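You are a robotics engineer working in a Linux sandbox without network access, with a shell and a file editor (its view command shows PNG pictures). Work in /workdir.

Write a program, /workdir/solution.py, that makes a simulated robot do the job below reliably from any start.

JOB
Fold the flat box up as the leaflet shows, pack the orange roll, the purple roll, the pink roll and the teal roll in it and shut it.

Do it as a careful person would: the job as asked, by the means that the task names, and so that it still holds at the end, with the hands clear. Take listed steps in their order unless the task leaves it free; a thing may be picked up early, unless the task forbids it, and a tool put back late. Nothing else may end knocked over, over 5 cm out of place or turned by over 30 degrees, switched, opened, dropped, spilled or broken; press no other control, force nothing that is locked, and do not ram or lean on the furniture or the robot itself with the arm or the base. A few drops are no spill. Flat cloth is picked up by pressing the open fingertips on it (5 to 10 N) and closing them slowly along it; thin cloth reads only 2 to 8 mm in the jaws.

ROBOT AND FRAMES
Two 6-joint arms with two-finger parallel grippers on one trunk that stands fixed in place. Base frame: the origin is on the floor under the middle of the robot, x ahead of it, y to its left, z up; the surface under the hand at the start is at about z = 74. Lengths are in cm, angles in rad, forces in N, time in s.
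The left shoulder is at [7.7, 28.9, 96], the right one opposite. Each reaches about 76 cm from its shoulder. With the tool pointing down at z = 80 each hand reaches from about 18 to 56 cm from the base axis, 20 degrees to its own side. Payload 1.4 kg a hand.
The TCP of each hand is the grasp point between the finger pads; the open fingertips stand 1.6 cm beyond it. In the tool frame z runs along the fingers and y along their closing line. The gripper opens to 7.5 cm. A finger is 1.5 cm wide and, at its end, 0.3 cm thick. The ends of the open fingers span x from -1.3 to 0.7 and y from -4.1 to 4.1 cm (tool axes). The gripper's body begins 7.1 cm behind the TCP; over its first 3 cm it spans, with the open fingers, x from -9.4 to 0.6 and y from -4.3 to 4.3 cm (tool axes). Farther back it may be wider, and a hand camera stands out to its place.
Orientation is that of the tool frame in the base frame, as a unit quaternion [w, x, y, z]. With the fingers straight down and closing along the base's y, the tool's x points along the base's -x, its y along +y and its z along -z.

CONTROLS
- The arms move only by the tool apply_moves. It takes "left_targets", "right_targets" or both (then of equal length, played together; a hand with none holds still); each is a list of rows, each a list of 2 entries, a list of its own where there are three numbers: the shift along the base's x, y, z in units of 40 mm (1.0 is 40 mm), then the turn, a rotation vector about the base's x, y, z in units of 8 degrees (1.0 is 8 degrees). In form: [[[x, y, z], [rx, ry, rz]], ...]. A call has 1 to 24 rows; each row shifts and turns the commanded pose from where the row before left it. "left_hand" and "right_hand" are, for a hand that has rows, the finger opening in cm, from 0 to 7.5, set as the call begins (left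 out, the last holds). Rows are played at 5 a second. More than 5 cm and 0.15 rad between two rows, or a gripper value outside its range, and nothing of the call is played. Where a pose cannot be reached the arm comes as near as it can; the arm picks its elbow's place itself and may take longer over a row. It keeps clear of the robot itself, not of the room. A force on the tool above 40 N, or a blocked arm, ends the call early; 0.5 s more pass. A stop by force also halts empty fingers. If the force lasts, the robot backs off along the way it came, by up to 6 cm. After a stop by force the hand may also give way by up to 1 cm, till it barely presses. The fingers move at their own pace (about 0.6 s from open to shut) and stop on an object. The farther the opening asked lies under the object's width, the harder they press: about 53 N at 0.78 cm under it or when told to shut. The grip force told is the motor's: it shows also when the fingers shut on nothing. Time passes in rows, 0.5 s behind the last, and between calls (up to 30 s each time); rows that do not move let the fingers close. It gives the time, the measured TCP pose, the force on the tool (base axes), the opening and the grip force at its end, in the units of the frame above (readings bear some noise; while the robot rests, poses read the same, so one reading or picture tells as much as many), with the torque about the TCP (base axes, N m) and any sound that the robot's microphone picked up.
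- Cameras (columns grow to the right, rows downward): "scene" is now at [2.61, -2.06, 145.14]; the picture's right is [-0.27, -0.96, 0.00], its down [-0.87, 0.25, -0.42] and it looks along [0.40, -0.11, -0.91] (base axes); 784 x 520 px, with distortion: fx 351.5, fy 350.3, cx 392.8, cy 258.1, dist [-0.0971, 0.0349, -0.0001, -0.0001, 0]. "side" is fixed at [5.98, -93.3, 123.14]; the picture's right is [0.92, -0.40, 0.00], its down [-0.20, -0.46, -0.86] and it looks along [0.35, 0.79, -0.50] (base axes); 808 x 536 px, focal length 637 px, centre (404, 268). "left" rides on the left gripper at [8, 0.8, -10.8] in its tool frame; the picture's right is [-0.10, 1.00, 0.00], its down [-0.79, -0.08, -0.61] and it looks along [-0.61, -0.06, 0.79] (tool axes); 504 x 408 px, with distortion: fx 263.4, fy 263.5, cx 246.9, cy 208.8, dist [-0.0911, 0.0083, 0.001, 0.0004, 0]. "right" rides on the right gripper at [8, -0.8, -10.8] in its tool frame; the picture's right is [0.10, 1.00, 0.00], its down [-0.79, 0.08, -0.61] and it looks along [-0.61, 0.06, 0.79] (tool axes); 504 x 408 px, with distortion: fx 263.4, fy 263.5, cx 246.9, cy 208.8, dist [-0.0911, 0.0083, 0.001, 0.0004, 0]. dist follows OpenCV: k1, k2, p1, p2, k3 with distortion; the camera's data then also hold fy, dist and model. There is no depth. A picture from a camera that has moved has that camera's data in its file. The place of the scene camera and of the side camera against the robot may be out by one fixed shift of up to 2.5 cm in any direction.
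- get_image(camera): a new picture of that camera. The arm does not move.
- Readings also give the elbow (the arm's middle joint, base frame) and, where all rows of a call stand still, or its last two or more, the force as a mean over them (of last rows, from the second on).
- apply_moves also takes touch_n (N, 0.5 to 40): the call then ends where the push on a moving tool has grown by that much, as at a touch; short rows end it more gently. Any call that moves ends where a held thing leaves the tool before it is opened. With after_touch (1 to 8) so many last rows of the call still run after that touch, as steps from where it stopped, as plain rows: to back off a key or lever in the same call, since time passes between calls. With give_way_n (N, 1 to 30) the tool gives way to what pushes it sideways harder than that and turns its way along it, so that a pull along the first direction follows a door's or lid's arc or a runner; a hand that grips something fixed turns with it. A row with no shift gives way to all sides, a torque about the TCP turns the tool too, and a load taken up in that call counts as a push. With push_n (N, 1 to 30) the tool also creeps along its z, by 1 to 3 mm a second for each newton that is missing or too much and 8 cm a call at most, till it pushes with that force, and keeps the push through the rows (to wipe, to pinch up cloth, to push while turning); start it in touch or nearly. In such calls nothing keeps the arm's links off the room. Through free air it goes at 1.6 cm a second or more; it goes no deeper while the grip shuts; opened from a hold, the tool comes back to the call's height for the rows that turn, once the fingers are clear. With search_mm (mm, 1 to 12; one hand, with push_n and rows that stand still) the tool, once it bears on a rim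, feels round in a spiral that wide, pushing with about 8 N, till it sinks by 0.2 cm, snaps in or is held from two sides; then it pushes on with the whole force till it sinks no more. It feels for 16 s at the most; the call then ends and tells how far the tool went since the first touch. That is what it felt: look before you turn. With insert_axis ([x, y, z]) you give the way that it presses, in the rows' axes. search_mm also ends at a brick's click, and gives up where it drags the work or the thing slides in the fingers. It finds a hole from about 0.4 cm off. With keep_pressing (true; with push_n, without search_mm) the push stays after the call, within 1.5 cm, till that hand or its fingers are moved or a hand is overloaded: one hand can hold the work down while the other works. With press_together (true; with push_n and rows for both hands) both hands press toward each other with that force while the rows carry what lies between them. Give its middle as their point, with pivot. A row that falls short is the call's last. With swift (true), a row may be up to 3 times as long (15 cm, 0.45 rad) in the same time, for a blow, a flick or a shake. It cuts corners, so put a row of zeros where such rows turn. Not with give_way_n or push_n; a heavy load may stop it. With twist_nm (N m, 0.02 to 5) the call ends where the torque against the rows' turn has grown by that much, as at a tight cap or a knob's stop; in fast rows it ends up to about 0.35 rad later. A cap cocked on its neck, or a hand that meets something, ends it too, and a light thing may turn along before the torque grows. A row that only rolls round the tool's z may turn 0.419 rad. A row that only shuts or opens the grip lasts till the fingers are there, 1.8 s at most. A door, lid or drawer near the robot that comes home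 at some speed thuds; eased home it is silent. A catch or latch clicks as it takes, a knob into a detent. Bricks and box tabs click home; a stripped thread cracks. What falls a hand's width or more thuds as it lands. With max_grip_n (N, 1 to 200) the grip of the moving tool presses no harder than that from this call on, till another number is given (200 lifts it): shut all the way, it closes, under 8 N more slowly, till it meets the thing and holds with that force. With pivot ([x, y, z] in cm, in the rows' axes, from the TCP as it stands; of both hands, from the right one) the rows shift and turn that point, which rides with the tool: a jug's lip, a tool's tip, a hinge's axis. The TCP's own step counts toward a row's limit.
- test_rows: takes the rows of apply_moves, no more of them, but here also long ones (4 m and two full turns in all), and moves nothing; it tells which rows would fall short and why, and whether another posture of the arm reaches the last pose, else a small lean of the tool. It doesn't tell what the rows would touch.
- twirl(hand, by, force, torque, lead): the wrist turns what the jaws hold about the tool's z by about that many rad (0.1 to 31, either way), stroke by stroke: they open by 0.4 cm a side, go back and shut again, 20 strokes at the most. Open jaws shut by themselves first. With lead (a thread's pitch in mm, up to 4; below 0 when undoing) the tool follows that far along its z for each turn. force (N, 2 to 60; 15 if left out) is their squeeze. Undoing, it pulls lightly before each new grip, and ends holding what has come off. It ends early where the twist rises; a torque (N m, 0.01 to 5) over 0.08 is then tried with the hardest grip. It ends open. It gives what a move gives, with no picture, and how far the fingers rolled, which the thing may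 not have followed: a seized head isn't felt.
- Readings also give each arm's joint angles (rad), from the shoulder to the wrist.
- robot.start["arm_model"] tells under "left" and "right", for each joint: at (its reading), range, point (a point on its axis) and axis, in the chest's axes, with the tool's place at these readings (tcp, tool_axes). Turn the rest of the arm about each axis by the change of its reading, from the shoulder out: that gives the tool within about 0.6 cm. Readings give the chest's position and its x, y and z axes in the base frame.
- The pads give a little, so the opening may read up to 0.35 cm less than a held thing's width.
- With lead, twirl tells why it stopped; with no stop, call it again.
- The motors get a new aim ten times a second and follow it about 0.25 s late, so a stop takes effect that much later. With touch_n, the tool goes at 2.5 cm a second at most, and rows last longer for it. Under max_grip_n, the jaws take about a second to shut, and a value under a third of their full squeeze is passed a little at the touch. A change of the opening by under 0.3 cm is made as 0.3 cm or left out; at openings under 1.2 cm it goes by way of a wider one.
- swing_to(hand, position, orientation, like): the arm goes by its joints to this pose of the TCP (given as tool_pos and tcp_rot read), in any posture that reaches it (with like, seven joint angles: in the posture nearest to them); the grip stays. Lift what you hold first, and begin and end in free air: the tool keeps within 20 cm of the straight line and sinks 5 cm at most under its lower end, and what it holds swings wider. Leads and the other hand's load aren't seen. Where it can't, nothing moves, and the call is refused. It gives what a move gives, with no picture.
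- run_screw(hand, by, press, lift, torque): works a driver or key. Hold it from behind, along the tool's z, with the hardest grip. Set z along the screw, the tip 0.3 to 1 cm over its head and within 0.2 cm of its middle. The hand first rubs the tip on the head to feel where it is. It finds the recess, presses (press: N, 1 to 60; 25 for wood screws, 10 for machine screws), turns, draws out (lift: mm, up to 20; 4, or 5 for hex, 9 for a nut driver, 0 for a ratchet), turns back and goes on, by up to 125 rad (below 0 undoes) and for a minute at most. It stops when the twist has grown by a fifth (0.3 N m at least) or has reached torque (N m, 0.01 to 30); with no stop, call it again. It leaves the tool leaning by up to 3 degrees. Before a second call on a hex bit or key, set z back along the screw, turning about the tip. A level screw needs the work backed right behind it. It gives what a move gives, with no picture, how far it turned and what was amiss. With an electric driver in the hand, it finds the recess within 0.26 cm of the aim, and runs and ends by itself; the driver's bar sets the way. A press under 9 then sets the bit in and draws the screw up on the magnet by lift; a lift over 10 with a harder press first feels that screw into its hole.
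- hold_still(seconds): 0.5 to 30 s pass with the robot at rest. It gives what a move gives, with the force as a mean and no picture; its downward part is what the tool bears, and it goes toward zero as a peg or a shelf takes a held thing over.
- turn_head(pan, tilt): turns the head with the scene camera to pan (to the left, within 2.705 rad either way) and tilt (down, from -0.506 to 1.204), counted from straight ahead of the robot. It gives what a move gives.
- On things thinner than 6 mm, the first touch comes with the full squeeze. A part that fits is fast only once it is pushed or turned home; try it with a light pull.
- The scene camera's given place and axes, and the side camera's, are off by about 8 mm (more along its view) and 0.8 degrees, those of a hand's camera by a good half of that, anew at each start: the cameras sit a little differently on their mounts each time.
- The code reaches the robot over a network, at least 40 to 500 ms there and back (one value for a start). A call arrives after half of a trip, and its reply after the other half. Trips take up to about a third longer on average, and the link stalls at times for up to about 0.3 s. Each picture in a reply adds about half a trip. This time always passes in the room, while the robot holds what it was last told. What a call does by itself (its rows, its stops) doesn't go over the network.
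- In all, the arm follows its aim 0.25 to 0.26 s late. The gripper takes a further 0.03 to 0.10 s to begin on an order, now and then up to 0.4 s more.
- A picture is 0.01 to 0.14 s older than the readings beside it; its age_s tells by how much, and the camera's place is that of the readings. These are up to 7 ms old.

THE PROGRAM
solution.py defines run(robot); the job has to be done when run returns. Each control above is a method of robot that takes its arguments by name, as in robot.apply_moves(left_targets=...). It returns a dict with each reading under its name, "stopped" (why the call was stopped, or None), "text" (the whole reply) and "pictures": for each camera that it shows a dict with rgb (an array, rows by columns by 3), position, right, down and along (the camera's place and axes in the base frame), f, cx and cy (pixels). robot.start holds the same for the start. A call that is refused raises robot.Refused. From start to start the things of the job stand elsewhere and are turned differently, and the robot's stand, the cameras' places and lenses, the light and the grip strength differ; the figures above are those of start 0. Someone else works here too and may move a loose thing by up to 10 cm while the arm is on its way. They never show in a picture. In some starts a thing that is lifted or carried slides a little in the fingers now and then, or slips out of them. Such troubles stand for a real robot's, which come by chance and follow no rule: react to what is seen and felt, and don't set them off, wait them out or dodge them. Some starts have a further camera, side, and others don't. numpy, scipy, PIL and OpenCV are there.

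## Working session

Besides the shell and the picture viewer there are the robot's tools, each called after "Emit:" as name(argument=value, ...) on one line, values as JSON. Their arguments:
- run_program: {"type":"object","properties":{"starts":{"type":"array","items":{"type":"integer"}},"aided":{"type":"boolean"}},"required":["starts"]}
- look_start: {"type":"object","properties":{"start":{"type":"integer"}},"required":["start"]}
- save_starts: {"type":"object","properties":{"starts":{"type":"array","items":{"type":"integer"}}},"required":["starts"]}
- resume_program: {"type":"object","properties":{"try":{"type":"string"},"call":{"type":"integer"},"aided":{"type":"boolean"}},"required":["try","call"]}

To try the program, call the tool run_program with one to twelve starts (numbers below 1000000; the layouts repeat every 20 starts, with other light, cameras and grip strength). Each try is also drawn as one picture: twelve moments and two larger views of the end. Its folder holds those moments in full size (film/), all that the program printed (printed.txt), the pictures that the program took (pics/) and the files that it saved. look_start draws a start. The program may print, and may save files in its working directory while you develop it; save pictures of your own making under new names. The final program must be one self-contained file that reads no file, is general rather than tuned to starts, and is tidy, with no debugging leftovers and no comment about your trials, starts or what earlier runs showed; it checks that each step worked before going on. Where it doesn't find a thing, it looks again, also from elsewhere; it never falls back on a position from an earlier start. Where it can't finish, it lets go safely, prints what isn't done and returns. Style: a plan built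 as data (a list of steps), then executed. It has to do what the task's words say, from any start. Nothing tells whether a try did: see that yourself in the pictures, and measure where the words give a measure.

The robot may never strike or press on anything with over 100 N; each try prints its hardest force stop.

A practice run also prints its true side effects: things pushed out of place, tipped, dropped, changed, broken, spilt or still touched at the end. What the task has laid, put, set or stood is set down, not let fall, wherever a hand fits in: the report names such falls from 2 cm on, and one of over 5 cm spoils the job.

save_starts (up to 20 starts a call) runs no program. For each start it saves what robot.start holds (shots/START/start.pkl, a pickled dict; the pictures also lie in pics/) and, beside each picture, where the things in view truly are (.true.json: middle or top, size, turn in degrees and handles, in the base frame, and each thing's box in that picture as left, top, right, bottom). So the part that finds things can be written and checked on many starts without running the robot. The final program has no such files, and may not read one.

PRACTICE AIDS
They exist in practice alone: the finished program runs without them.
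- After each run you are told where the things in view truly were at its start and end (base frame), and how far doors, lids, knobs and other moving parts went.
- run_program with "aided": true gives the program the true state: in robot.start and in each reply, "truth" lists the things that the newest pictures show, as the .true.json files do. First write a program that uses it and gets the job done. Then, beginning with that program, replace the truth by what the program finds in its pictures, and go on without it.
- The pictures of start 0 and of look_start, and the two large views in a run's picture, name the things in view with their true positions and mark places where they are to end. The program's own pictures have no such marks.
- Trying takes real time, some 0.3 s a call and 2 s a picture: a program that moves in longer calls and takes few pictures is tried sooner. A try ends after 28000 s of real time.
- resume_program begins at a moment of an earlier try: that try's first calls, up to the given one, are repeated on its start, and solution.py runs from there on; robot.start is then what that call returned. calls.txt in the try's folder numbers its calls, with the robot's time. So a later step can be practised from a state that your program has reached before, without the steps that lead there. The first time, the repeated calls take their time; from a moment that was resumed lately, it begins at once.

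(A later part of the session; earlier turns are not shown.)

```bash
cd /workdir && cat src/e_roll.py
```

```text
# ---------------------------------------------------------------- folding a panel off the table

DEEP, PUSH = .28, 6
SLIDES = 62              # above this slant between a panel and a pad, its edge slides
PRESS, INWARD = 22, 3    # how the thumb bears on the card, N
PINCHED = 12             # from this angle on, an edge is high enough to be pinched
CREASE_YIELD = 1.25      # N cm for each cm of crease
CREASE_LENGTH = {name: 3.5 if "ear" in name else 15 if "wing" in name else 14.4 if name == "flap" else 16 for name in NAMES}
WIDTH = {"far side": 3.92, "near side": 3.92, "front wall": 3.89, "wall top": .68, "inner wall": 3.71,
         "back wall": 3.92, "lid": 16.27, "flap": 3.1, "far wing": 3.1, "near wing": 3.1}


def springs_back_to(angle):
    return np.maximum(.6 * (angle - 13), 0)


def crease_torque(name, angle, rest):
    return CREASE_YIELD * CREASE_LENGTH[name] * np.clip((angle - rest) / (15 + rest / 1.5), -1, 1)


def heading(degrees):
    return vec(cos(degrees), sin(degrees))


def cross(a, b):
    return a[0] * b[1] - a[1] * b[0]


class Section:
    """A hand in a cut across a chain of panels. Points are (out, up) from the first crease, which lies on the table."""

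    def __init__(self, robot, arm, chain, along, lean, flip):
        self.robot, self.arm, self.chain = robot, arm, chain
        self.along, self.lean, self.flip = along, lean, flip
        self.widths = np.array([WIDTH[name] for name in chain])
        self.aim()

    def aim(self):
        middle, self.axis = self.robot.box.crease(self.chain[0])
        self.axis = unit(self.axis * [1, 1, 0])
        self.middle, self.out = middle + self.axis * self.along, np.cross(UP, self.axis)
        self.rests = np.array([self.robot.box.angles[name] for name in self.chain])

    def point(self, out, up):
        return self.middle + self.out * out + UP * up

    def pose(self, point, roll, side=0, back=0):
        """The hand with its fingertips' line through point, which lies side cm outward of the jaws' middle."""
        R = tool(self.out, roll, self.lean, self.flip)
        corner = .55 * np.sign(self.lean * self.flip)
        return placed(self.point(*(point + back * heading(roll + 90))), R, (corner, self.flip * side, TIP))

    def thumbed(self, roll, opening, thumb, back=0):
        return self.pose(thumb, roll, -opening / 2, back)

    def bear(self, roll, opening, thumb, force, twist=0, **options):
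        """Roll the hand about the thumb, which exerts a force on the card."""
        goal = self.thumbed(roll, opening, thumb)
        self.robot.move(self.arm, goal, load=self.load(goal, thumb, force, twist), **options)

    def load(self, pose, point, force, twist=0):
        """A force (out, up) at a point, and a torque that folds."""
        return wrench(self.out * force[0] + UP * force[1], self.point(*point) - pose[0]) + np.r_[0, 0, 0, self.axis * twist]

    def bent(self, total):
        """The creases' angles with the last panel at this angle: they share alike until the first one yields."""
        shares = np.full(len(self.chain), min((total - self.rests.sum()) / len(self.chain), 14.0))
        return self.rests + np.r_[total - self.rests.sum() - shares[1:].sum(), shares[1:]]

    def left_by(self, total):
        """The angles that the creases keep once the last panel has been at this angle."""
        return np.maximum(self.rests, springs_back_to(self.bent(total)))

    def corners(self, angles):
        slopes = np.cumsum(angles)
        return np.cumsum(np.c_[np.r_[0, self.widths * cos(slopes)], np.r_[0, self.widths * sin(slopes)]], 0)

    def edge(self, angles):
        """The outer rim of the last panel's edge."""
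        return self.corners(angles)[-1] + HALF * heading(sum(angles) - 90)

    def total_at(self, height):
        """The last panel's angle when its edge is at this height."""
        totals = np.arange(0, 91, 5.)
        return np.interp(height, [self.edge(self.bent(total))[1] for total in totals], totals)

    def grip(self, total, inset, depth, steepest=90):
        """The roll, the opening and the thumb's place that hold the panel at an angle; None if there are none.

        The thumb stands inset from the crease. The edge sticks depth up the other pad until the panel slants
        enough to let it slide.
        """
        roll, way, deep = 0, heading(total), np.interp(total, (115, 140), (.38, DEEP)) * self.widths.sum()

        def roll_for(depth):
            roll = np.degrees(np.arctan2(*edge[::-1]) - np.arcsin(min(1, depth / np.linalg.norm(edge))))
            return roll if total - roll < 90 else np.degrees(np.arctan2(*(edge - depth * way)[::-1]))

        for _ in range(2):
            thumb = vec(-inset, HALF + .28 * sin(np.clip(roll, 0, steepest)))
            edge = self.edge(self.bent(total)) - thumb
            roll = roll_for(np.interp(total - roll_for(depth), (SLIDES, SLIDES + 25), (depth, deep)))
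        locked, roll = roll > steepest > total - SLIDES, min(roll, steepest)
        opening = edge @ heading(roll) if total - roll < 90 else cross(edge, way) / sin(total - roll)
        return None if locked or opening < 1.3 or edge @ heading(roll) < .45 else (roll, opening, thumb)

    def pinch(self, angles, roll, depth, back=0):
        """With the edge depth up the outer pad and the inner fingertip on the panel: the pose and the opening."""
        slant = min(sum(angles) - roll, 90)
        opening = (depth * cos(slant) + 2 * HALF) / sin(slant)
        return self.pose(self.edge(angles), roll, opening / 2, back - depth), opening

    def bending(self, pose, angles, press):
        """The load that bends the creases while it keeps the first one on the table."""
        return self.load(pose, (0, 0), (0, -press), crease_torque(self.chain[0], angles[0], self.rests[0]))

    def room(self, poses, opening, press=5, also=()):
        """For each pose how well the arm takes it; negative if it does not."""
        q = joints_of(self.arm, poses)
        touching = [PANELS[self.chain[0]][0]] + family(self.chain[0]) + list(also)
        room = np.minimum(self.arm.margin(q) * 10 - .5, 3 * (self.middle[0] - SURE_TABLE))
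        reached = room > 0
        if reached.any():
            room[reached] = np.minimum(room[reached], self.robot.clearance(self.arm, q[reached], opening, None, touching, False, press) - .3)
        return room


def sections(robot, chain, leans=range(-30, 31, 10)):
    return [Section(robot, arm, chain, along, lean, flip)
            for arm in robot.arms.values() for along in (0, -1.5, 1.5, -3, 3) for lean in leans for flip in (1, -1)]


def first_grip(cut):
    """How far behind the crease the thumb can stand, and how far up the other pad the edge then lies."""
    width, rest = cut.widths.sum(), cut.rests.sum()
    share, opening = (.38, WIDE - .5) if rest < 50 else (.6, 6.6)
    depth = np.clip(cut.edge(cut.rests)[1], 0, share * width)
    return next(d for d in np.arange(width + 1.5, 0, -.05) if cut.grip(rest, d, depth)[1] < opening), depth


def plan_thumb(robot, chain):
    """The hand and its place that fold a chain best. A panel that lies nearly flat only rises with an upright hand."""
    flat = sum(robot.box.angles[name] for name in chain) < 9
    cuts = sections(robot, chain, (0,) if flat else (0, -10, 10, -20, 20))
    inset, depth = first_grip(cuts[0])
    first, opening, thumb = cuts[0].grip(cuts[0].rests.sum(), inset, depth)
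    rolls = np.r_[first, np.arange(38, first, -5.)[::-1]]

    def rate(cut):
        poses = [cut.thumbed(first, opening, thumb, 7)] + [cut.thumbed(roll, opening, thumb) for roll in rolls]
        rooms = np.minimum.accumulate(cut.room(poses, WIDE, PRESS))[1:]
        cut.steepest, room = rolls[rooms > 0].max(initial=0), rooms[rolls >= 20][0]
        if room <= 0:
            return 0
        strain = max(cut.arm.lead(cut.arm.joints(*poses[1]), wrench(-PRESS * UP)) - 8.3, 0)
        return max(.05, min(room, 1.5) / 4 + cut.steepest / 45 - abs(cut.lean) / 150 - abs(cut.along) / 70 - strain / 3)

    return best_of(cuts, rate)


def plant_thumb(robot, chain, press=PRESS, inset=np.inf):
    """Press one finger on the card, at most inset behind a crease, with the other on the table at the panel's edge."""
    cut = planned(robot, plan_thumb, chain)
    arm, (farthest, depth) = cut.arm, first_grip(cut)
    inset = min(inset, farthest)
    roll, opening, thumb = cut.grip(cut.rests.sum(), inset, depth)
    roll, wide = roll - 1, min(opening + .6, WIDE)
    note("thumb", chain, arm.name, cut.along, cut.lean, cut.flip, cut.steepest, f"rest {cut.rests.sum():.0f} inset {inset:.1f} depth {depth:.1f}")
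    robot.make_way(arm, [cut.thumbed(roll, wide, thumb, 7), cut.thumbed(cut.steepest, opening, thumb)])
    robot.travel(arm, cut.thumbed(roll, wide, thumb, 7), WIDE)
    robot.look(arm.name)
    cut.aim()
    robot.move(arm, cut.thumbed(roll, wide, thumb, 1.2), step=1, grip=wide, wait=1)
    robot.settle(arm, .25)
    cut.middle += UP * robot.land(arm, cut.thumbed(roll, wide, thumb))
    cut.bear(roll, opening, thumb, (0, -2), grip=opening - .2, squeeze=20, wait=3)
    for share in (.5, 1):
        cut.bear(roll, opening, thumb, share * vec(-INWARD, -press), wait=3)
    return cut, inset, depth


def lift_thumb(robot, cut, inset, roll, reached, opening):
    for press in (.5 * PRESS, 1):
        cut.bear(np.clip(roll, 8, 25), opening, vec(-inset, 2 * HALF), (0, -press), swing=7, grip=opening, squeeze=20, wait=2)
    robot.rise(cut.arm)
    robot.box = robot.box.folded(dict(zip(cut.chain, cut.left_by(reached))))


def fold(robot, chain, squeeze, inset):
    """With the thumb planted, the other finger carries a panel's edge up by friction, until one of them slips."""
    press, squash = max(PRESS, squeeze + 3), .012 * squeeze
    cut, inset, depth = plant_thumb(robot, chain, press, inset)
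    arm, reached = cut.arm, cut.rests.sum()
    roll, opening, thumb = cut.grip(reached, inset, depth)
    robot.move(arm, load=arm.load, grip=opening - 2.5, squeeze=squeeze, wait=4)
    T0(cut, roll, squeeze)
    inset += np.clip(arm.opening + squash - opening, -.8, .3)
    for total in np.arange(reached + 7, 85, 7):
        grip = cut.grip(total, max(inset, .1), depth, cut.steepest)
        if not grip or cut.left_by(reached).sum() > PINCHED + 3:
            break
        roll, opening, thumb = grip
        try:
            cut.bear(roll, opening, thumb, (-INWARD, -press if roll < 10 else -PRESS), 25, swing=4.5)
        except Stopped:
            break
        slipped = max(opening - squash - arm.opening, 0) / cos(roll)
        T1(cut, roll, total, slipped)
        if arm.squeeze < 1.2 or slipped > 1:
            break
        reached = max(reached, min(total, cut.total_at(2 * HALF + arm.opening * sin(roll))))
        inset -= slipped
        cut.middle -= cut.out * slipped
    if cut.rests.sum() >= 2:       # a raised edge always gains a little
        reached = max(reached, next(total for total in range(90) if cut.left_by(total).sum() > cut.rests.sum() + 1.4))
    lift_thumb(robot, cut, inset, roll, reached, arm.opening + .6)
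    T2(cut, reached)


def flatten(robot, chain, most):
    """Push a steep panel over to the angle most: with the thumb planted, the other fingertip pushes its face."""
    cut, inset, depth = plant_thumb(robot, chain)
    arm, reached, roll = cut.arm, cut.rests.sum(), 0
    for total in np.linspace(reached, most, 9)[1:]:
        grip = cut.grip(total, inset, depth, cut.steepest)
        if not grip:
            break
        roll, opening, thumb = grip
        try:
            inward, twist = np.interp(total, (115, 140), (2, PUSH)), np.interp(total, (125, 150), (10, -15))
            cut.bear(roll, opening, thumb, (-inward, -PRESS), twist, swing=4.5, grip=opening - .25, squeeze=20, wait=1)
        except Stopped:
            break
        trace(f"total {total:.0f} roll {roll:.0f} opening {opening:.2f} wider {arm.opening + .25 - opening:.2f} inset {inset:.2f}")
        reached = total
    lift_thumb(robot, cut, inset, roll, reached, WIDE)
    return arm


def take_edge(robot, cut, roll, depth, closed, press):
    """Straddle a raised edge and shut the jaws on it, while the panel rises to the angles closed."""
    arm = cut.arm
    robot.travel(arm, cut.pinch(cut.rests, roll, depth, depth + 5)[0], 6)
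    robot.look(arm.name)
    cut.aim()
    pose, opening = cut.pinch(cut.rests, roll, depth)
    robot.move(arm, cut.pinch(cut.rests, roll, depth, depth + 1)[0], step=1, grip=opening + 1.2, wait=1)
    robot.settle(arm, .25)
    if cut.edge(cut.rests)[1] - depth * cos(roll) < .4:
        cut.middle += UP * robot.land(arm, pose)
    else:
        robot.move(arm, pose, step=.4, wait=2)
    for share in (1 / 3, 2 / 3, 1):
        cut.middle += UP * .1
        angles = cut.rests + (closed - cut.rests) * share
        pose, opening = cut.pinch(angles, roll, depth)
        robot.move(arm, pose, load=cut.bending(pose, angles, press), grip=opening * (opening > 1.2), squeeze=200, step=.6, wait=2)
    if not arm.pinches():
        robot.box = robot.box.folded(dict.fromkeys(cut.chain, 2 / len(cut.chain)))
        raise Failed(f"the fingers missed the {cut.chain[-1]}")


def steer(robot, cut, start, end, depth, press, wait=0):
    """Bend a pinched panel's chain from one set of angles to another."""
    count = max(1, int(np.ceil(max(np.abs(np.cumsum(end - start)).max() / 20, np.linalg.norm(cut.edge(end) - cut.edge(start)) / 5))))
    for i in range(count):
        stages = [start + (end - start) * (i + share) / count for share in (.25, .5, .75, 1)]
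        poses = [cut.pinch(angles, sum(angles) - 90, depth)[0] for angles in stages]
        robot.move(cut.arm, *poses, swing=9, step=3, load=cut.bending(poses[-1], stages[-1], press), wait=wait * (i == count - 1))
        cut.rests = np.maximum(cut.rests, springs_back_to(stages[-1]))


def pinch_depth(cut, roll):
    """How far up the outer pad a raised edge can be taken."""
    return min(2.2, (cut.edge(cut.rests)[1] + HALF) / cos(roll), (cut.widths[-1] - .6) * sin(cut.rests.sum() - roll))


def plan_curl(robot, chain):
    rolls = np.arange(-25, 76, 5.)

    def rate(cut):
        turning = cut.room([cut.pinch(cut.bent(90 + roll), roll, 2)[0] for roll in rolls], 1)
        entering = cut.room([cut.pinch(cut.rests, roll, pinch_depth(cut, roll), back)[0] for roll in rolls[:6] for back in (0, 6)], 6)
        starts = np.flatnonzero(np.minimum(turning[:6], entering.reshape(-1, 2).min(1)) > 0)
        if not len(starts):
            return 0
        first = starts[np.abs(rolls[starts] - np.clip(cut.rests.sum() - 40, -25, 0)).argmin()]
        cut.rolls = rolls[first], rolls[first + np.argmax(np.r_[turning[first:], -1] < 0) - 1]
        return (cut.rolls[1] - .4 * max(cut.rolls[0] - cut.rests.sum() + 40, 0) - abs(cut.lean) / 6 - abs(cut.along) / 3) / 35

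    return best_of(sections(robot, chain), rate)


def curl(robot, chain):
    """Pinch a raised panel and turn it over, so that it springs back to a steep angle."""
    cut = planned(robot, plan_curl, chain)
    arm, (first, last), press = cut.arm, cut.rolls, 5
    depth = pinch_depth(cut, first)
    note("curl", chain, arm.name, cut.along, cut.lean, cut.flip, first, last, round(depth, 1))
    closed, over = cut.bent(90 + first), cut.bent(90 + last)
    robot.make_way(arm, [cut.pinch(cut.bent(90 + roll), roll, depth, back)[0] for roll in (first, last / 2, last) for back in (0, 7)])
    take_edge(robot, cut, first, depth, closed, press)
    steer(robot, cut, closed, over, depth, press, wait=2)
    eased = cut.bent(max(cut.rests.sum(), 90 + first))
    steer(robot, cut, over, eased, depth, 1, wait=1)
    robot.move(arm, grip=3, wait=3)
    robot.move(arm, cut.pinch(eased, sum(eased) - 90, depth, depth + 4)[0], step=1.2, grip=4)
    robot.box = robot.box.folded(dict(zip(chain, cut.rests)))
    return arm
```

```bash
cd /workdir && cat src/j_plan.py
```

```text
# ---------------------------------------------------------------- the steps

HEAD_POSES = (-.15, 1.08), (-.45, 1.0), (.15, 1.0), (-.15, .85)
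# Views of the blank for each hand: a place in box axes, and the hand's heading, roll and lean.
VIEWS = {"right": (((2, 0, 16), 0, 0, 0), ((0, -4, 8), 90, 15, 0), ((-2, -8, 8), -60, -20, 0), ((0, -18, 9), 0, 15, -20)),
         "left": (((0, 6, 14), -50, 0, -15), ((0, 8, 9), 0, -20, 0), ((0, 8, 9), -110, 15, -20))}
EARS = "far front ear", "near front ear", "far back ear", "near back ear"
SPRUNG = {"front wall": 52, "wall top": 54, "inner wall": 63, "far side": 85, "near side": 85}
RAISED = {"back wall": 22, "lid": 1, "flap": 50}
LID_SHAPES = RAISED, {"back wall": 50, "lid": 28, "flap": 50}, {"back wall": 54, "lid": 58, "flap": 50}, {"back wall": 89, "lid": 92, "flap": 86}
# Grips that lift an edge: the squeeze, and how far behind the crease the thumb stands at most. A flat edge meets only
# the fingertip's rim and needs a hard squeeze, under which the thumb soon slips; a raised one sticks to the pad.
FLAT_GRIPS = (25, 4), (20, .9), (20, 4), (25, .9), (13, 4)
RAISED_GRIPS = (8, 4), (10, 4), (6, 4), (18, 4)
UNTOUCHED = (38.5, -17, -7)     # where the search for a good place begins


def clear_hands(robot):
    """Put back a roll that is held, let go of the box and park both hands."""
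    arm, grasp = robot.carrying or (None, None)
    if arm and holds_roll(arm):
        robot.travel(arm, lifted(grasp, OVER_WALLS))
        set_down(robot, arm, grasp)
    robot.carrying = None
    for arm in sorted(robot.arms.values(), key=lambda arm: arm is robot.bracing):
        if arm is robot.bracing:
            let_go(robot)
        elif robot.box and robot.clearance(arm, arm.goal, arm.opening, other=False) < 1.5:
            robot.move(arm, grip=WIDE if arm.opening > 4 else 3.5, squeeze=200, wait=4)
            p, R = arm.pose(arm.goal)
            if arm.margin(arm.joints(p - 4 * R[:, 2], R), 0) > 0:
                robot.move(arm, (p - 4 * R[:, 2], R), step=1)
            robot.rise(arm)
    for name in ("right", "left"):
        robot.park(robot.arms[name])


def see_box(robot, view):
    """Find the box in a scene picture, wherever it has got to; the view, placed against it."""
    known = robot.box
    shapes = [known.folded(shape) for shape in LID_SHAPES] if known and known.angles["back wall"] > 10 else [known]
    guesses = [box for box in [find_box(view, shape) for shape in shapes] + shapes if box]
    if not guesses:
        raise Failed("the box cannot be seen")
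    return robot.look("scene", slid=1.5, guesses=guesses, view=view)


def find_things(robot):
    """With the hands clear, find the box, the leaflet and the rolls; the head turns further if one is not seen."""
    clear_hands(robot)
    robot.rolls = {colour: place for colour, place in robot.rolls.items() if colour in robot.packed}
    for pan, tilt in HEAD_POSES:
        robot.take(robot.api.turn_head(pan=pan, tilt=tilt))
        try:
            view = see_box(robot, robot.view("scene"))
        except Failed as trouble:
            missing = str(trouble)
            continue
        see_packed(robot, view)
        robot.leaflet = robot.leaflet or find_leaflet(view)
        missing = [f"the {colour} roll" for colour in SPOTS if colour not in robot.rolls] + ["the leaflet"] * (not robot.leaflet)
        if not missing:
            return
        missing = " and ".join(missing) + " cannot be seen"
    raise Failed(missing)


def survey(robot):
    robot.leaflet = None
    find_things(robot)
    robot.tray, robot.found_at = list(robot.rolls.values()), robot.box.place[0]


def calibrate(robot, name):
    """Look at the blank in several postures, which tells how far the arm's readings are off."""
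    arm, lens = robot.arms[name], copy.copy(robot.arms[name].first_view)

    def serves(pose):
        lens.eye, lens.R = pose[0] + pose[1] @ arm.camera[0], pose[1] @ arm.camera[1]
        return merit(robot, arm, [pose]) > 1 and len(card_edges(lens, robot.box)[0]) > 120

    robot.park(robot.other(arm))
    for spot, angle, roll, lean in VIEWS[name]:
        poses = (placed(robot.box.at(spot + vec(x, y, 0)), tool(turn(UP, angle + swung) @ Y, roll, lean + more))
                 for x in (0, -4, 4) for y in (0, 5, 10) for swung in (0, -25, 25) for more in (0, -15, -30, -45, 15))
        for pose in itertools.islice(filter(serves, poses), 1):
            robot.travel(arm, pose, WIDE)
            robot.look(name, slid=0)
    note("cal", name, np.degrees(arm.offset).round(1))


def panel_needs(robot, name):
    stages = (0, plan_thumb), (18, plan_curl), (75, plan_thumb)
    return [({name: angle}, planner, [name]) for angle, planner in stages if angle > robot.box.angles[name] - 30]


def lift_off(robot, chain):
    """Fold a chain of panels until its edge stays high enough to be pinched; where one grip slips, the next is tried."""
    flat, raised = itertools.cycle(FLAT_GRIPS[::-1] if len(chain) > 1 else FLAT_GRIPS), itertools.cycle(RAISED_GRIPS)
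    for _ in range(10):
        rest = sum(robot.box.angles[name] for name in chain)
        if rest >= PINCHED:
            return
        fold(robot, chain, *next(flat if rest < 2 else raised))
    raise Failed(f"the {chain[-1]} does not come off the table")


def measure(robot, ranges):
    """Park the hands and measure creases in a scene picture; ranges gives the span that each may lie in."""
    for name in ("right", "left"):
        robot.park(robot.arms[name])
    robot.look("scene", ranges, slid=1.5)
    check(robot, "measured")


def stand_up(robot, name, wanted, least, wished):
    """Fold a panel until it stays upright by itself."""
    make_room(robot, panel_needs(robot, name), wished)
    pushes = 0
    for _ in range(7):
        if robot.box.angles[name] >= wanted or (pushes >= 3 and robot.box.angles[name] >= least):
            return
        lift_off(robot, [name])
        if robot.box.angles[name] < 52:
            curl(robot, [name])
        else:
            flatten(robot, [name], 162 + 4 * min(pushes, 2))
            pushes += 1
        measure(robot, {name: (10, 106), **{ear: (-24, 4) for ear in family(name)[1:]}})
    raise Failed(f"the {name} does not stay up")


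def turn_ear(robot, name, least):
    make_room(robot, [({}, plan_ear, ear) for ear in EARS if robot.box.angles[ear] < 40], UNTOUCHED, .7)
    for _ in range(2):
        fold_ear(robot, name)
        if robot.box.angles[name] >= least:
            return
    raise Failed(f"the {name} does not stay in")


def front_needs(robot):
    return [({"wall top": 14, "inner wall": 0}, plan_raise), ({"front wall": 25, "wall top": 45}, plan_roll)]


def lift_front(robot):
    let_go(robot)
    if robot.box.angles["front wall"] < 15:
        if robot.box.angles["wall top"] + robot.box.angles["inner wall"] < PINCHED:
            make_room(robot, [({}, plan_thumb, FRONT[1:])], (38.5, -15, -10))
        lift_off(robot, FRONT[1:])
        make_room(robot, front_needs(robot), (37, -14, -15), .7)
        raise_front(robot)


def lock_front(robot):
    """Roll the inner wall in and press it home; a click tells that the tabs are in."""
    for _ in range(4):
        if robot.box.angles["front wall"] < 80:
            make_room(robot, [({}, plan_roll)], (37, -14, -15), .5)
            arm = roll_front(robot)
            robot.look(arm.name, slid=1, guesses=[robot.box, robot.box.folded(SPRUNG)])
            check(robot, "rolled")
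        if robot.box.angles["front wall"] > 80:
            arm = press_home(robot)
            robot.look(arm.name, guesses=[robot.box, robot.box.folded(SPRUNG)])
            check(robot, "pressed")
            if robot.clicks >= 2 and robot.box.angles["front wall"] > 80:
                return
    if robot.box.angles["front wall"] < 80:
        raise Failed("the tabs do not go into their slots")


def last_needs(robot, angles):
    return [(angles, plan_lid)] + [(angles, plan_carry, colour) for colour in SPOTS if colour not in robot.packed]


def lift_back(robot):
    if robot.box.angles["back wall"] < 10:
        flap = [({}, plan_thumb, ["flap"])] if robot.box.angles["flap"] < PINCHED else []
        make_room(robot, flap + [({"flap": max(17, robot.box.angles["flap"])}, plan_back)] + last_needs(robot, RAISED), (37, -12, 0))
        lift_off(robot, ["flap"])
        arm = raise_back(robot)
        check(robot, "back")
        robot.look(arm.name, {"back wall": (0, 45), "flap": (20, 80)})
    if robot.box.angles["back wall"] < 10:
        raise Failed("the back wall does not stay up")


def pack(robot, *colours):
    for colour in colours:
        for _ in range(3):
            if colour not in robot.packed and colour in robot.rolls:
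                carry(robot, colour)
        if np.abs(robot.box.local(robot.rolls.get(colour, (0, 99)))).max() > 5.6:
            raise Failed(f"the {colour} roll is not seen in the box")
        robot.packed.add(colour)


def is_shut(box):
    return box.angles["back wall"] + box.angles["lid"] > 165


def close(robot):
    """Shut the lid, and see with the hands clear that it stays shut."""
    if not is_shut(robot.box):
        make_room(robot, [({}, plan_lid)], (35, -12, 0), .6)
        shut_lid(robot)
        find_things(robot)
    if not is_shut(robot.box):
        raise Failed("the lid springs open")


PLAN = [
    ("find the blank, the rolls and the leaflet", survey),
    ("measure the right arm", calibrate, "right"),
    ("measure the left arm", calibrate, "left"),
    ("measure again where the things are", survey),
    ("fold the far side up", stand_up, "far side", 85, 78, UNTOUCHED),
    ("fold the near side up", stand_up, "near side", 85, 78, UNTOUCHED),
    ("fold the far back ear in", turn_ear, "far back ear", 78),
    ("fold the far front ear in", turn_ear, "far front ear", 62),
    ("fold the near front ear in", turn_ear, "near front ear", 62),
    ("fold the near back ear in", turn_ear, "near back ear", 78),
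    ("fold the front wall up", lift_front),
    ("roll the inner wall in and lock its tabs", lock_front),
    ("fold the far wing in", stand_up, "far wing", 87, 80, (39, -12, 0)),
    ("fold the near wing in", stand_up, "near wing", 87, 80, (39, -12, 0)),
    ("fold the flap in and the back wall up", lift_back),
    *((f"pack the {colour} roll", pack, colour) for colour in ("orange", "purple", "pink", "teal")),
    ("see that all rolls lie at their places", pack, *SPOTS),
    ("shut the lid", close),
]


def attempt(robot, text, action, *arguments):
    """Do a step; after a mishap, clear the hands, look round and try again. Tells whether it worked."""
    for again in range(5):
        try:
            if again and action is not survey:
                find_things(robot)
            action(robot, *arguments)
            return True
        except (Failed, robot.api.Refused) as trouble:
            print(f"Trying to {text}: {trouble}")
            note("FAILED", trouble)
            check(robot, "failed")
    return False
```

```bash
cd /workdir && cat src/b_vision.py src/b_where.py src/i_slide.py
```

```text
# ---------------------------------------------------------------- pictures

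def sample(image, pixels):
    """The image's values at pixels, which have two leading axes."""
    pixels = np.asarray(pixels, np.float32)
    return cv2.remap(image, pixels[..., 0], pixels[..., 1], cv2.INTER_LINEAR, borderMode=cv2.BORDER_REPLICATE)


class View:
    """A picture with its camera. Balls stand for the arms in it."""

    def __init__(self, picture):
        self.rgb = np.asarray(picture["rgb"])
        self.eye = np.array(picture["position"], float)
        self.R = Rotation.from_matrix(np.array([picture[k] for k in ("right", "down", "along")]).T).as_matrix()
        self.focal = vec(picture["f"], picture.get("fy", picture["f"]))
        self.centre = vec(picture["cx"], picture["cy"])
        self.lens = np.array(picture.get("dist", [0] * 5), float)
        self.size = np.array(self.rgb.shape[1::-1])
        self.balls = np.zeros((0, 3)), np.zeros(0)
        smooth = cv2.GaussianBlur(self.rgb.astype(np.float32), (0, 0), .7)
        self.brown, self.light = smooth[..., 0] - smooth[..., 2], smooth.mean(-1)

    def shift(self, change):
        self.eye = self.eye + change[:3]
        self.R = cv2.Rodrigues(np.array(change[3:6]))[0] @ self.R

    def project(self, points):
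        q = (points - self.eye) @ self.R
        u = q[..., :2] / np.maximum(q[..., 2:], 1e-3)
        u = u * np.minimum(1, 1.7 / (np.linalg.norm(u, axis=-1, keepdims=True) + 1e-9))
        r = (u * u).sum(-1, keepdims=True)
        k1, k2, p1, p2, k3 = self.lens
        tilt = vec(p2, p1)
        return (u * (1 + r * (k1 + r * (k2 + r * k3)) + 2 * (u @ tilt)[..., None]) + r * tilt) * self.focal + self.centre

    def on_plane(self, pixels, z):
        K = np.array([[self.focal[0], 0, self.centre[0]], [0, self.focal[1], self.centre[1]], [0, 0, 1]])
        u = cv2.undistortPointsIter(np.array(pixels, float).reshape(-1, 1, 2), K, self.lens, None, None, (3, 30, 1e-7))
        rays = np.c_[u[:, 0], np.ones(len(u))] @ self.R.T
        return self.eye + rays * ((z - self.eye[2]) / rays[:, 2:])

    def sees(self, points, border=5):
        """Whether points are in the picture and not behind an arm."""
        pixels = self.project(points)
        rays, centres = unit(points - self.eye), self.balls[0] - self.eye
        along = rays @ centres.T
        hidden = ((centres ** 2).sum(1) - along ** 2 < self.balls[1] ** 2) & (along > 0)
        hidden &= along - self.balls[1] < np.linalg.norm(points - self.eye, axis=1)[:, None]
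        return (pixels > border).all(1) & (pixels < self.size - border - 1).all(1) & ~hidden.any(1)


# The outline of a finger as its camera sees it: x, distance beyond the pad, z (tool axes).
FINGER_BACK = np.array([(.55, .07, 1.56), (.55, .28, 1.56), (.55, .75, -1.1), (.55, 2.34, -4.9)])
FINGER_PAD = np.array([(.3, .07, 1.8), (-.7, .07, 1.73), (-1.4, .07, 1.07), (-4.2, .07, -3.07)])


def mount_shift(view, pose, opening):
    """How far a hand camera sits off its told place (tool axes), found from the fingers' outline."""
    points, tangents = [], []
    for side in (-1, 1):
        for line, way in ((FINGER_BACK, 1), (FINGER_PAD, -1)):
            line = (line + [0, opening / 2, 0]) * [1, side, 1]
            for a, b in zip(line, line[1:]):
                count = int(np.clip(np.linalg.norm(b - a) * 6, 2, 14))
                points += [a + (b - a) * (i + .5) / count for i in range(count)]
                tangents += [unit(b - a) * way * side] * count
    p, R = pose
    points, tangents = np.array(points) @ R.T + p, np.array(tangents) @ R.T
    normals = unit(view.project(points + .05 * tangents) - view.project(points))[:, ::-1] * [1, -1]
    light = np.log(view.light + 40)
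    best = np.zeros(3)
    for step, count, width in ((.17, 10, 3), (.05, 4, 1.5), (.02, 3, 1.2)):
        shifts = best + np.stack(np.meshgrid(*[np.arange(-count, count + 1) * step] * 3), -1).reshape(-1, 3)
        pixels = view.project(points - (shifts @ R.T)[:, None])
        rise = sample(light, pixels + normals * width) - sample(light, pixels - normals * width)
        best = shifts[np.clip(rise, -.2, .4).mean(1).argmax()]
    steps = np.arange(-3, 3.1, .25)
    for _ in range(2):
        pixels = view.project(points - R @ best)
        rise = np.maximum(np.diff(sample(view.light, pixels[:, None] + normals[:, None] * steps[:, None])), 1e-3) ** 2
        offsets = (rise * (steps[1:] - .125)).sum(1) / rise.sum(1)
        J = ((view.project(points - R @ best - .01 * R.T[:, None]) - pixels) * normals).sum(-1).T / .01
        weight = 1 / (1 + (offsets / .7) ** 2)
        best = best + np.linalg.solve((J.T * weight) @ J, (J.T * weight) @ offsets)
    return best


def card_edges(view, box, names=NAMES):
    """Points where the card's brown should end in the picture, the pixel ways out of it, and their panels."""
    pick = np.isin(EDGE_OWNERS, [NAMES.index(n) for n in names])
    owners = EDGE_OWNERS[pick]
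    points = np.einsum("nij,nj->ni", box.turns[owners], EDGE_POINTS[pick]) + box.shifts[owners]
    tangents = np.einsum("nij,nj->ni", box.turns[owners], EDGE_TANGENTS[pick])
    seen = view.sees(points)
    points, tangents, owners = points[seen], tangents[seen], owners[seen]
    depth = np.linalg.norm(points - view.eye, axis=1)
    across = unit(np.cross(tangents, points - view.eye)) * (depth / view.focal[0])[:, None]
    kinds, depths = box.cast(view.eye, unit(np.concatenate([points + k * across for k in (-1.6, -.3, .3, 1.6)]) - view.eye))
    face, depths = (kinds == 2).reshape(4, -1), depths.reshape(4, -1)
    good = (face[0] == face[1]) & (face[2] == face[3]) & (face[1] != face[2]) & (depths[1:3].min(0) > depth - .5)
    across *= np.where(face[0], 1, -1)[:, None]
    along = unit(view.project(points + .05 * tangents) - view.project(points))
    normals = along[:, ::-1] * [1, -1]
    normals *= np.sign(((view.project(points + across) - view.project(points)) * normals).sum(1))[:, None]
    return points[good], normals[good], owners[good]


def brown_drop(view, pixels, normals, width=1.5):
    """How sharply the brown ends at pixels; about 0.3 at a clear edge."""
    inside, outside = pixels - normals * width, pixels + normals * width
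    return (sample(view.brown, inside) - sample(view.brown, outside)) / (sample(view.light, inside) + 15)


def edge_offsets(view, points, normals, reach):
    """How many pixels from each point the brown really ends, and whether it does."""
    steps = np.arange(-reach, reach + .1, .5)
    pixels = view.project(points)[:, None] + normals[:, None] * steps[:, None]
    drop = brown_drop(view, pixels, normals[:, None])
    best = (np.minimum(drop, .25) + .2 * drop - .08 * (steps / reach) ** 2).argmax(1)
    weight = np.exp(-.5 * ((steps - steps[best, None]) / 1.2) ** 2) * np.maximum(drop, 1e-3) ** 3
    return (weight * steps).sum(1) / weight.sum(1), drop[np.arange(len(best)), best] > .07


def edge_score(view, box, names, slack=1.5):
    """Evidence for these panels' being as the box has them: edges found count for it, missing ones against."""
    points, normals, _ = card_edges(view, box, names)
    if not len(points):
        return 0.0
    pixels = view.project(points)[:, None] + normals[:, None] * vec(-slack, 0, slack)[:, None]
    drop = (brown_drop(view, pixels, normals[:, None]) * [.8, 1, .8]).max(1)
    return float((np.clip(drop, 0, .2) / .2 - .3).sum())


class Fit:
    """A camera's pose against the box, and some creases, fitted to the card's edges.

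    prior is the covariance of the camera's shift and turn; creases gives each free crease's spread.
    """

    def __init__(self, view, box, prior, creases, reaches, start=np.zeros(6), names=NAMES):
        self.view = view = copy.copy(view)
        view.shift(start)
        known = np.diag(np.r_[np.zeros(6), [1 / spread ** 2 for spread in creases.values()]])
        known[:6, :6] = np.linalg.inv(prior)
        total, information, self.agree, self.count = np.r_[start, np.zeros(len(creases))], known, 0, 0
        for reach in reaches:
            points, normals, owners = card_edges(view, box, names)
            if len(points) < 8:
                break
            offsets, found = edge_offsets(view, points, normals, reach)
            motions = [-axis + 0 * points for axis in np.eye(3)] + [-np.cross(axis, points - view.eye) for axis in np.eye(3)]
            for name in creases:
                middle, axis = box.crease(name)
                moved = np.isin(owners, [NAMES.index(n) for n in family(name)])
                motions.append(np.cross(axis, points - middle) * moved[:, None] * np.radians(1))
            J = ((view.project(points + 1e-4 * np.array(motions)) - view.project(points)) * normals).sum(-1).T / 1e-4
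            change = np.zeros(len(total))
            for scale in np.geomspace(reach, max(.7, reach / 6), 6):
                weight = found / (1 + ((offsets - J @ change) / scale) ** 2) ** 2 / (2.5 * scale) ** 2
                information = (J.T * weight) @ J + known
                change = np.linalg.solve(information, (J.T * weight) @ offsets - known @ total)
            total += change
            view.shift(change)
            box = box.folded({n: box.angles[n] + d for n, d in zip(creases, change[6:])})
            self.agree, self.count = int((found & (np.abs(offsets - J @ change) < 1.5)).sum()), len(points)
        self.box, self.change, spread = box, total[:6], np.linalg.inv(information)
        self.spread, self.spreads = spread[:6, :6], dict(zip(creases, np.sqrt(np.diag(spread)[6:])))
        self.score = edge_score(view, box, NAMES, 1) - self.change @ known[:6, :6] @ self.change

    @property
    def good(self):
        return self.agree >= max(30, .5 * self.count)


def best_fit(view, box, prior, loose, ranges):
    """The best of several fits. loose gives the spread of creases that are about known, ranges the span of the rest."""
    pixels = view.focal[0] * np.sqrt(np.trace(prior[:3, :3]) / np.sum((view.eye - box.origin) ** 2) + np.trace(prior[3:, 3:]))
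    reaches = [r for r in (40, 30, 20, 14, 9) if r < 2 * pixels] + [6, 4, 3]
    unsure = {n for name in ranges for n in family(name)}
    starts = [np.zeros(6)]
    if pixels > 12:
        starts += list(np.random.default_rng(0).multivariate_normal(np.zeros(6), prior, 5 if pixels < 35 else 14))
    sure = [n for n in NAMES if n not in unsure]
    fits = [Fit(view, box, prior, loose, reaches, start, names) for start in starts for names in ([sure, NAMES] if ranges else [sure])]
    best = max(fits, key=lambda fit: fit.score)
    free = {**loose, **{name: 8.0 for name in ranges}}
    for name in list(ranges) * min(2, len(ranges)):
        seed, angles = best, np.arange(ranges[name][0], ranges[name][1] + 1, 2.0)
        scores = np.array([edge_score(seed.view, seed.box.folded({name: a}), family(name)) for a in angles])
        peaks = [i for i in np.argsort(-scores) if scores[i] >= scores[max(0, i - 3):i + 4].max()]
        fits = [Fit(view, seed.box.folded({name: angles[i]}), prior, free, (6, 4, 3), seed.change) for i in peaks[:4]]
        best = max(fits, key=lambda fit: fit.score)
    return best


# ---------------------------------------------------------------- finding the things on the table

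ROLL_RADIUS, ROLL_HEIGHT, ROLL_FLOOR = 2.7, 2.2, TABLE + .3
TINTS = {"orange": (23, 9, .56), "purple": (268, 20, .28), "pink": (340, 16, .22), "teal": (184, 18, .3),
         "card": (31, 14, .24)}     # hue, its leeway and the least saturation


def colours(view):
    """Hue, saturation and brightness, with the colour cast taken out."""
    rgb = cv2.GaussianBlur(view.rgb.astype(np.float32), (0, 0), .7) / 255
    hsv = cv2.cvtColor(rgb, cv2.COLOR_RGB2HSV)
    grey = np.r_[rgb[(hsv[..., 1] < .25) & (hsv[..., 2] > .25)], np.ones((1, 3), np.float32)]
    return cv2.cvtColor(rgb / np.median(grey / grey.mean(1, keepdims=True), 0), cv2.COLOR_RGB2HSV)


def tinted(hsv, name):
    hue, leeway, least = TINTS[name]
    return (np.abs((hsv[..., 0] - hue + 180) % 360 - 180) < leeway) & (hsv[..., 1] > least) & (hsv[..., 2] > .1)


def find_roll(view, colour, floor=ROLL_FLOOR):
    """The middle of a roll that lies flat at this height; None if it is not seen."""
    mask = tinted(colours(view), colour).astype(np.uint8)
    _, _, stats, middles = cv2.connectedComponentsWithStats(cv2.morphologyEx(mask, cv2.MORPH_CLOSE, np.ones((3, 3))))
    mask = cv2.GaussianBlur(mask.astype(np.float32), (0, 0), 1)
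    ring = np.array([turn(UP, angle) @ X for angle in range(0, 360, 8)])
    best = .4, None
    for i in 1 + np.argsort(-stats[1:, 4])[:4]:
        middle = view.on_plane(middles[i], floor + 1.8)[0] - 1.8 * UP
        if stats[i, 4] < 40 or not 10 < middle[0] < 80 or abs(middle[1]) > 80:
            continue
        for step, count, band in ((.25, 10, .45), (.06, 5, .25)):
            rim = ROLL_RADIUS * ring + ROLL_HEIGHT * UP * (ring @ (view.eye - middle) < ROLL_RADIUS)[:, None]
            shifts = np.stack(np.meshgrid(*[np.arange(-count, count + 1) * step] * 2, 0), -1).reshape(-1, 3)
            inside, outside = (sample(mask, view.project((middle + shifts)[:, None] + rim + k * band * ring)) for k in (-1, 1))
            scores = (inside - outside).mean(1)
            middle = middle + shifts[scores.argmax()]
        best = max(best, (scores.max(), middle[:2]), key=lambda pair: pair[0])
    return best[1]


CELL = .5
MAP = np.stack(np.meshgrid(np.arange(10, 90, CELL), np.arange(-90, 50, CELL), TABLE, indexing="ij"), -1)[:, :, 0]
HIDDEN = MAP[..., 0] < 20       # the robot's own plate hides this much of the table


def from_above(view, image):
    """An image of the scene camera as a map of the table's plane."""
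    return sample(image.astype(np.float32), view.project(MAP))


def best_match(evidence, shapes, headings):
    """Where a stencil gathers most evidence, and what share of the best possible. shapes gives its weighted outlines at a heading."""
    best, half = (-np.inf, None), 70
    for heading in headings:
        stencil = np.zeros((2 * half + 1,) * 2, np.float32)
        for weight, outline in shapes(heading):
            cv2.fillPoly(stencil, [np.int32((outline[:, 1::-1] / CELL + half) * 16)], weight, shift=4)
        scores = cv2.filter2D(np.float32(evidence), -1, stencil, borderType=cv2.BORDER_CONSTANT) / np.abs(stencil).sum()
        cell = np.unravel_index(scores.argmax(), scores.shape)
        best = max(best, (scores[cell], vec(*MAP[cell][:2], heading)), key=lambda pair: pair[0])
    return best


def find_box(view, known=None):
    """The flat blank, or the box in a known shape and near a known place; None if it is not seen."""
    def shapes(heading):
        box = Box((*(known.place[:2] if known else (0, 0)), heading), known and known.angles)
        for name in NAMES:
            corners = box.on(name, np.pad(PANELS[name][3], ((0, 0), (0, 1)))) - view.eye
            yield 1, view.eye + corners * (TABLE - view.eye[2]) / corners[:, 2:] - box.origin

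    evidence = (2 * from_above(view, tinted(colours(view), "card")) - 1) * ~HIDDEN
    share, place = best_match(evidence, shapes, known.place[2] + np.arange(-44, 45, 2) if known else np.arange(-180, 180, 2))
    return Box(place, known and known.angles) if share > .3 else None


def find_leaflet(view):
    """The middle of the leaflet's foot and the level way that it faces; None if it is not seen."""
    def shapes(heading):
        for weight, front, half in ((-1, -4, 25), (1, 0, 21.5)):
            corners = [(front, -half, 0), (front, half, 0), (7, half + 1, 0), (7, -half - 1, 0)]
            yield weight, np.array(corners) @ turn(UP, heading).T

    hsv = colours(view)
    bright = cv2.morphologyEx(from_above(view, hsv[..., 2]), cv2.MORPH_CLOSE, np.ones((3, 3)))
    bright = np.clip(8 * np.log(bright / np.median(bright[30:110, 60:240]) + .01) - 1.3, -1, 1)
    cream = cv2.blur(from_above(view, (np.abs(hsv[..., 0] - 45) < 35) & (hsv[..., 1] > .04)), (3, 3))
    evidence = np.minimum(bright, 2 * cream - .6) * (1 - from_above(view, tinted(hsv, "card"))) * ~HIDDEN
    share, place = best_match(evidence, shapes, np.arange(-40, 41, 2))
    return (vec(*place[:2], TABLE), -turn(UP, place[2]) @ X) if share > .2 else None


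# ---------------------------------------------------------------- sliding the box to where the arms can work on it

PLACES = np.array([(x, y, angle) for x in np.arange(30, 44, 1.5) for y in range(-32, -5, 2) for angle in range(-45, 21, 5)])
PRESSED = {"left": (("inner wall", 15), ("front wall", 10.6), ("base", 4), ("base", 0)),
           "right": (("flap", -30.3), ("lid", -26), ("lid", -19))}


def table_room(robot, box):
    """How far the card stays from the tray and the leaflet."""
    owners = EDGE_OWNERS[::6]
    points = np.einsum("nij,nj->ni", box.turns[owners], EDGE_POINTS[::6]) + box.shifts[owners]
    low = points[points[:, 2] < TRAY_TOP + 2]
    rolls = [place for place in robot.rolls.values() if np.abs(robot.box.local(place)).max() > 8]
    gaps = [np.linalg.norm(low[:, :2] - place, axis=1).min() - TRAY_REACH for place in robot.tray + rolls]
    return min(gaps + [leaflet_distance(points, *robot.leaflet).min() - 2])


def stages_to(box, place, count):
    return [Box(box.place + (place - box.place) * share, box.angles) for share in np.linspace(0, 1, count + 1)]


def apart(a, b):
    """How far apart two places are, with 3 degrees for a cm."""
    return np.linalg.norm((np.asarray(a) - b) * [1, 1, 1 / 3], axis=-1)


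def lies_flat(box, name, y):
    return box.on(name, (0, y, 0))[2] < TABLE + HALF + .2


def sliding_holds(robot, place, both):
    """Where the hands press the card to slide it; None if they cannot."""
    box, later, holds, partner = robot.box, stages_to(robot.box, place, 2)[1:], {}, False
    alone = [[(x, 8.3, WALL_TOP) if robot.packed else (x, y) for x in (0, -3, 3)] for y in (0, -4)]
    for name in ("right", "left"):
        arm = robot.arms[name]
        rows = [[(x, y) for x in (0, -4, 4)] for panel, y in PRESSED[name] if lies_flat(box, panel, y)] if both else alone
        poses = (brace_pose(robot, arm, row, partner, 6, later) for row in rows)
        pose = next((pose for pose in poses if pose is not None), None)
        if pose is not None:
            holds[name] = pose
            partner = joints_of(arm, [carried(pose, box, each, "base") for each in later[:1]])
        if len(holds) == 1 + both:
            return holds
    return None


def slide(robot, place):
    """Press the card with the fingertips and slide it: with both hands where it has to turn."""
    let_go(robot)
    holds = abs(place[2] - robot.box.place[2]) > 4 and sliding_holds(robot, place, True)
    if not holds:
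        place = vec(*place[:2], robot.box.place[2])
        holds = sliding_holds(robot, place, False)
    if not holds:
        raise Failed("no way to slide the box")
    note("slide", robot.box.place.round(1), place, {n: ((p + TIP * R[:, 2] - robot.box.origin) @ robot.box.R).round(0) for n, (p, R) in holds.items()})
    arms, before = [robot.arms[name] for name in holds], robot.box
    robot.make_way(arms[0], [lifted(carried(holds[arms[0].name], before, box, "base"), 3) for box in stages_to(before, place, 2)])
    for arm in arms:
        robot.travel(arm, lifted(holds[arm.name], 5), 0)
    robot.look(arms[0].name)
    boxes = stages_to(robot.box, place, 1 + int(apart(place, before.place) / .45))
    paths, loads = {}, {}
    for arm in arms:
        pose = carried(holds[arm.name], before, robot.box, "base")
        pose = lifted(pose, robot.land(arm, pose, 1))
        poses = [carried(pose, robot.box, box, "base") for box in boxes]
        paths[arm.name] = joints_of(arm, poses)
        loads[arm.name] = wrench(2 * unit(poses[-1][0] - pose[0]) - 6 * UP, TIP * pose[1][:, 2])
        robot.move(arm, pose, load=wrench(-6 * UP, TIP * pose[1][:, 2]), wait=2)
    robot.play(paths, loads=loads, wait=3)
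    robot.box = boxes[-1]
    robot.play({arm.name: [arm.goal] for arm in arms}, wait=3)
    for arm in arms:
        robot.rise(arm, 8)
    robot.look(arms[0].name, slid=2)


def suitability(robot, place, needs, floor=0):
    """The lowest rating among plans with the box at a place. Each need gives the creases' angles, a planner and its arguments."""
    trial, lowest = copy.copy(robot), 1
    if place[0] < min(robot.found_at - 3, 29):      # too near the table's edge
        return 0
    trial.bracing = None
    for angles, planner, *arguments in needs:
        trial.box = Box(place, {**robot.box.angles, **angles})
        lowest = min(lowest, planner(trial, *arguments)[0])
        if lowest <= floor:
            break
    return lowest


def best_place(robot, needs, wished, floor):
    """The free place that suits these needs best, if one is better than floor. The search spreads from a wished place."""
    box, places = robot.box, PLACES.copy()
    if not lies_flat(box, "lid", -26):
        places[:, 2] = box.place[2]
    tried, best, cramped = np.array([box.place]), (floor, None), min(table_room(robot, box), 0) - .3
    for place in places[np.argsort(apart(places, wished) + .3 * apart(places, box.place))]:
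        spacing = 1.4 + len(tried) / 25
        if apart(tried, place).min() < spacing or table_room(robot, Box(place, box.angles)) < 0:
            continue
        if min(table_room(robot, each) for each in stages_to(box, place, 5)[1:-1]) < cramped:
            continue
        tried = np.vstack([tried, place])
        best = max(best, (suitability(robot, place, needs, best[0]), place), key=lambda pair: pair[0])
        if best[0] >= 1.1 - len(tried) / 100 - .1 or len(tried) > 70:
            break
    return best


def make_room(robot, needs, wished=None, enough=.85):
    """Slide the box to where the coming moves go well, unless they do where it is."""
    rating = suitability(robot, robot.box.place, needs)
    if rating >= enough:
        return
    best, place = best_place(robot, needs, robot.box.place if wished is None else wished, max(rating, 0) * 1.2)
    note("room", [need[1].__name__ for need in needs], round(rating, 2), round(best, 2), place)
    for _ in range(3 if place is not None else 0):
        slide(robot, place)
        if apart(robot.box.place, place) < 1.2 or suitability(robot, robot.box.place, needs) >= .8 * best:
            break


def planned(robot, planner, *arguments):
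    """The plan for a move; where there is hardly one, the box is slid first."""
    rating, plan = planner(robot, *arguments)
    if rating < .15:
        make_room(robot, [({}, planner, *arguments)])
        rating, plan = planner(robot, *arguments)
    if rating <= 0:
        raise Failed("the arms cannot reach the box as they need to")
    return plan
```

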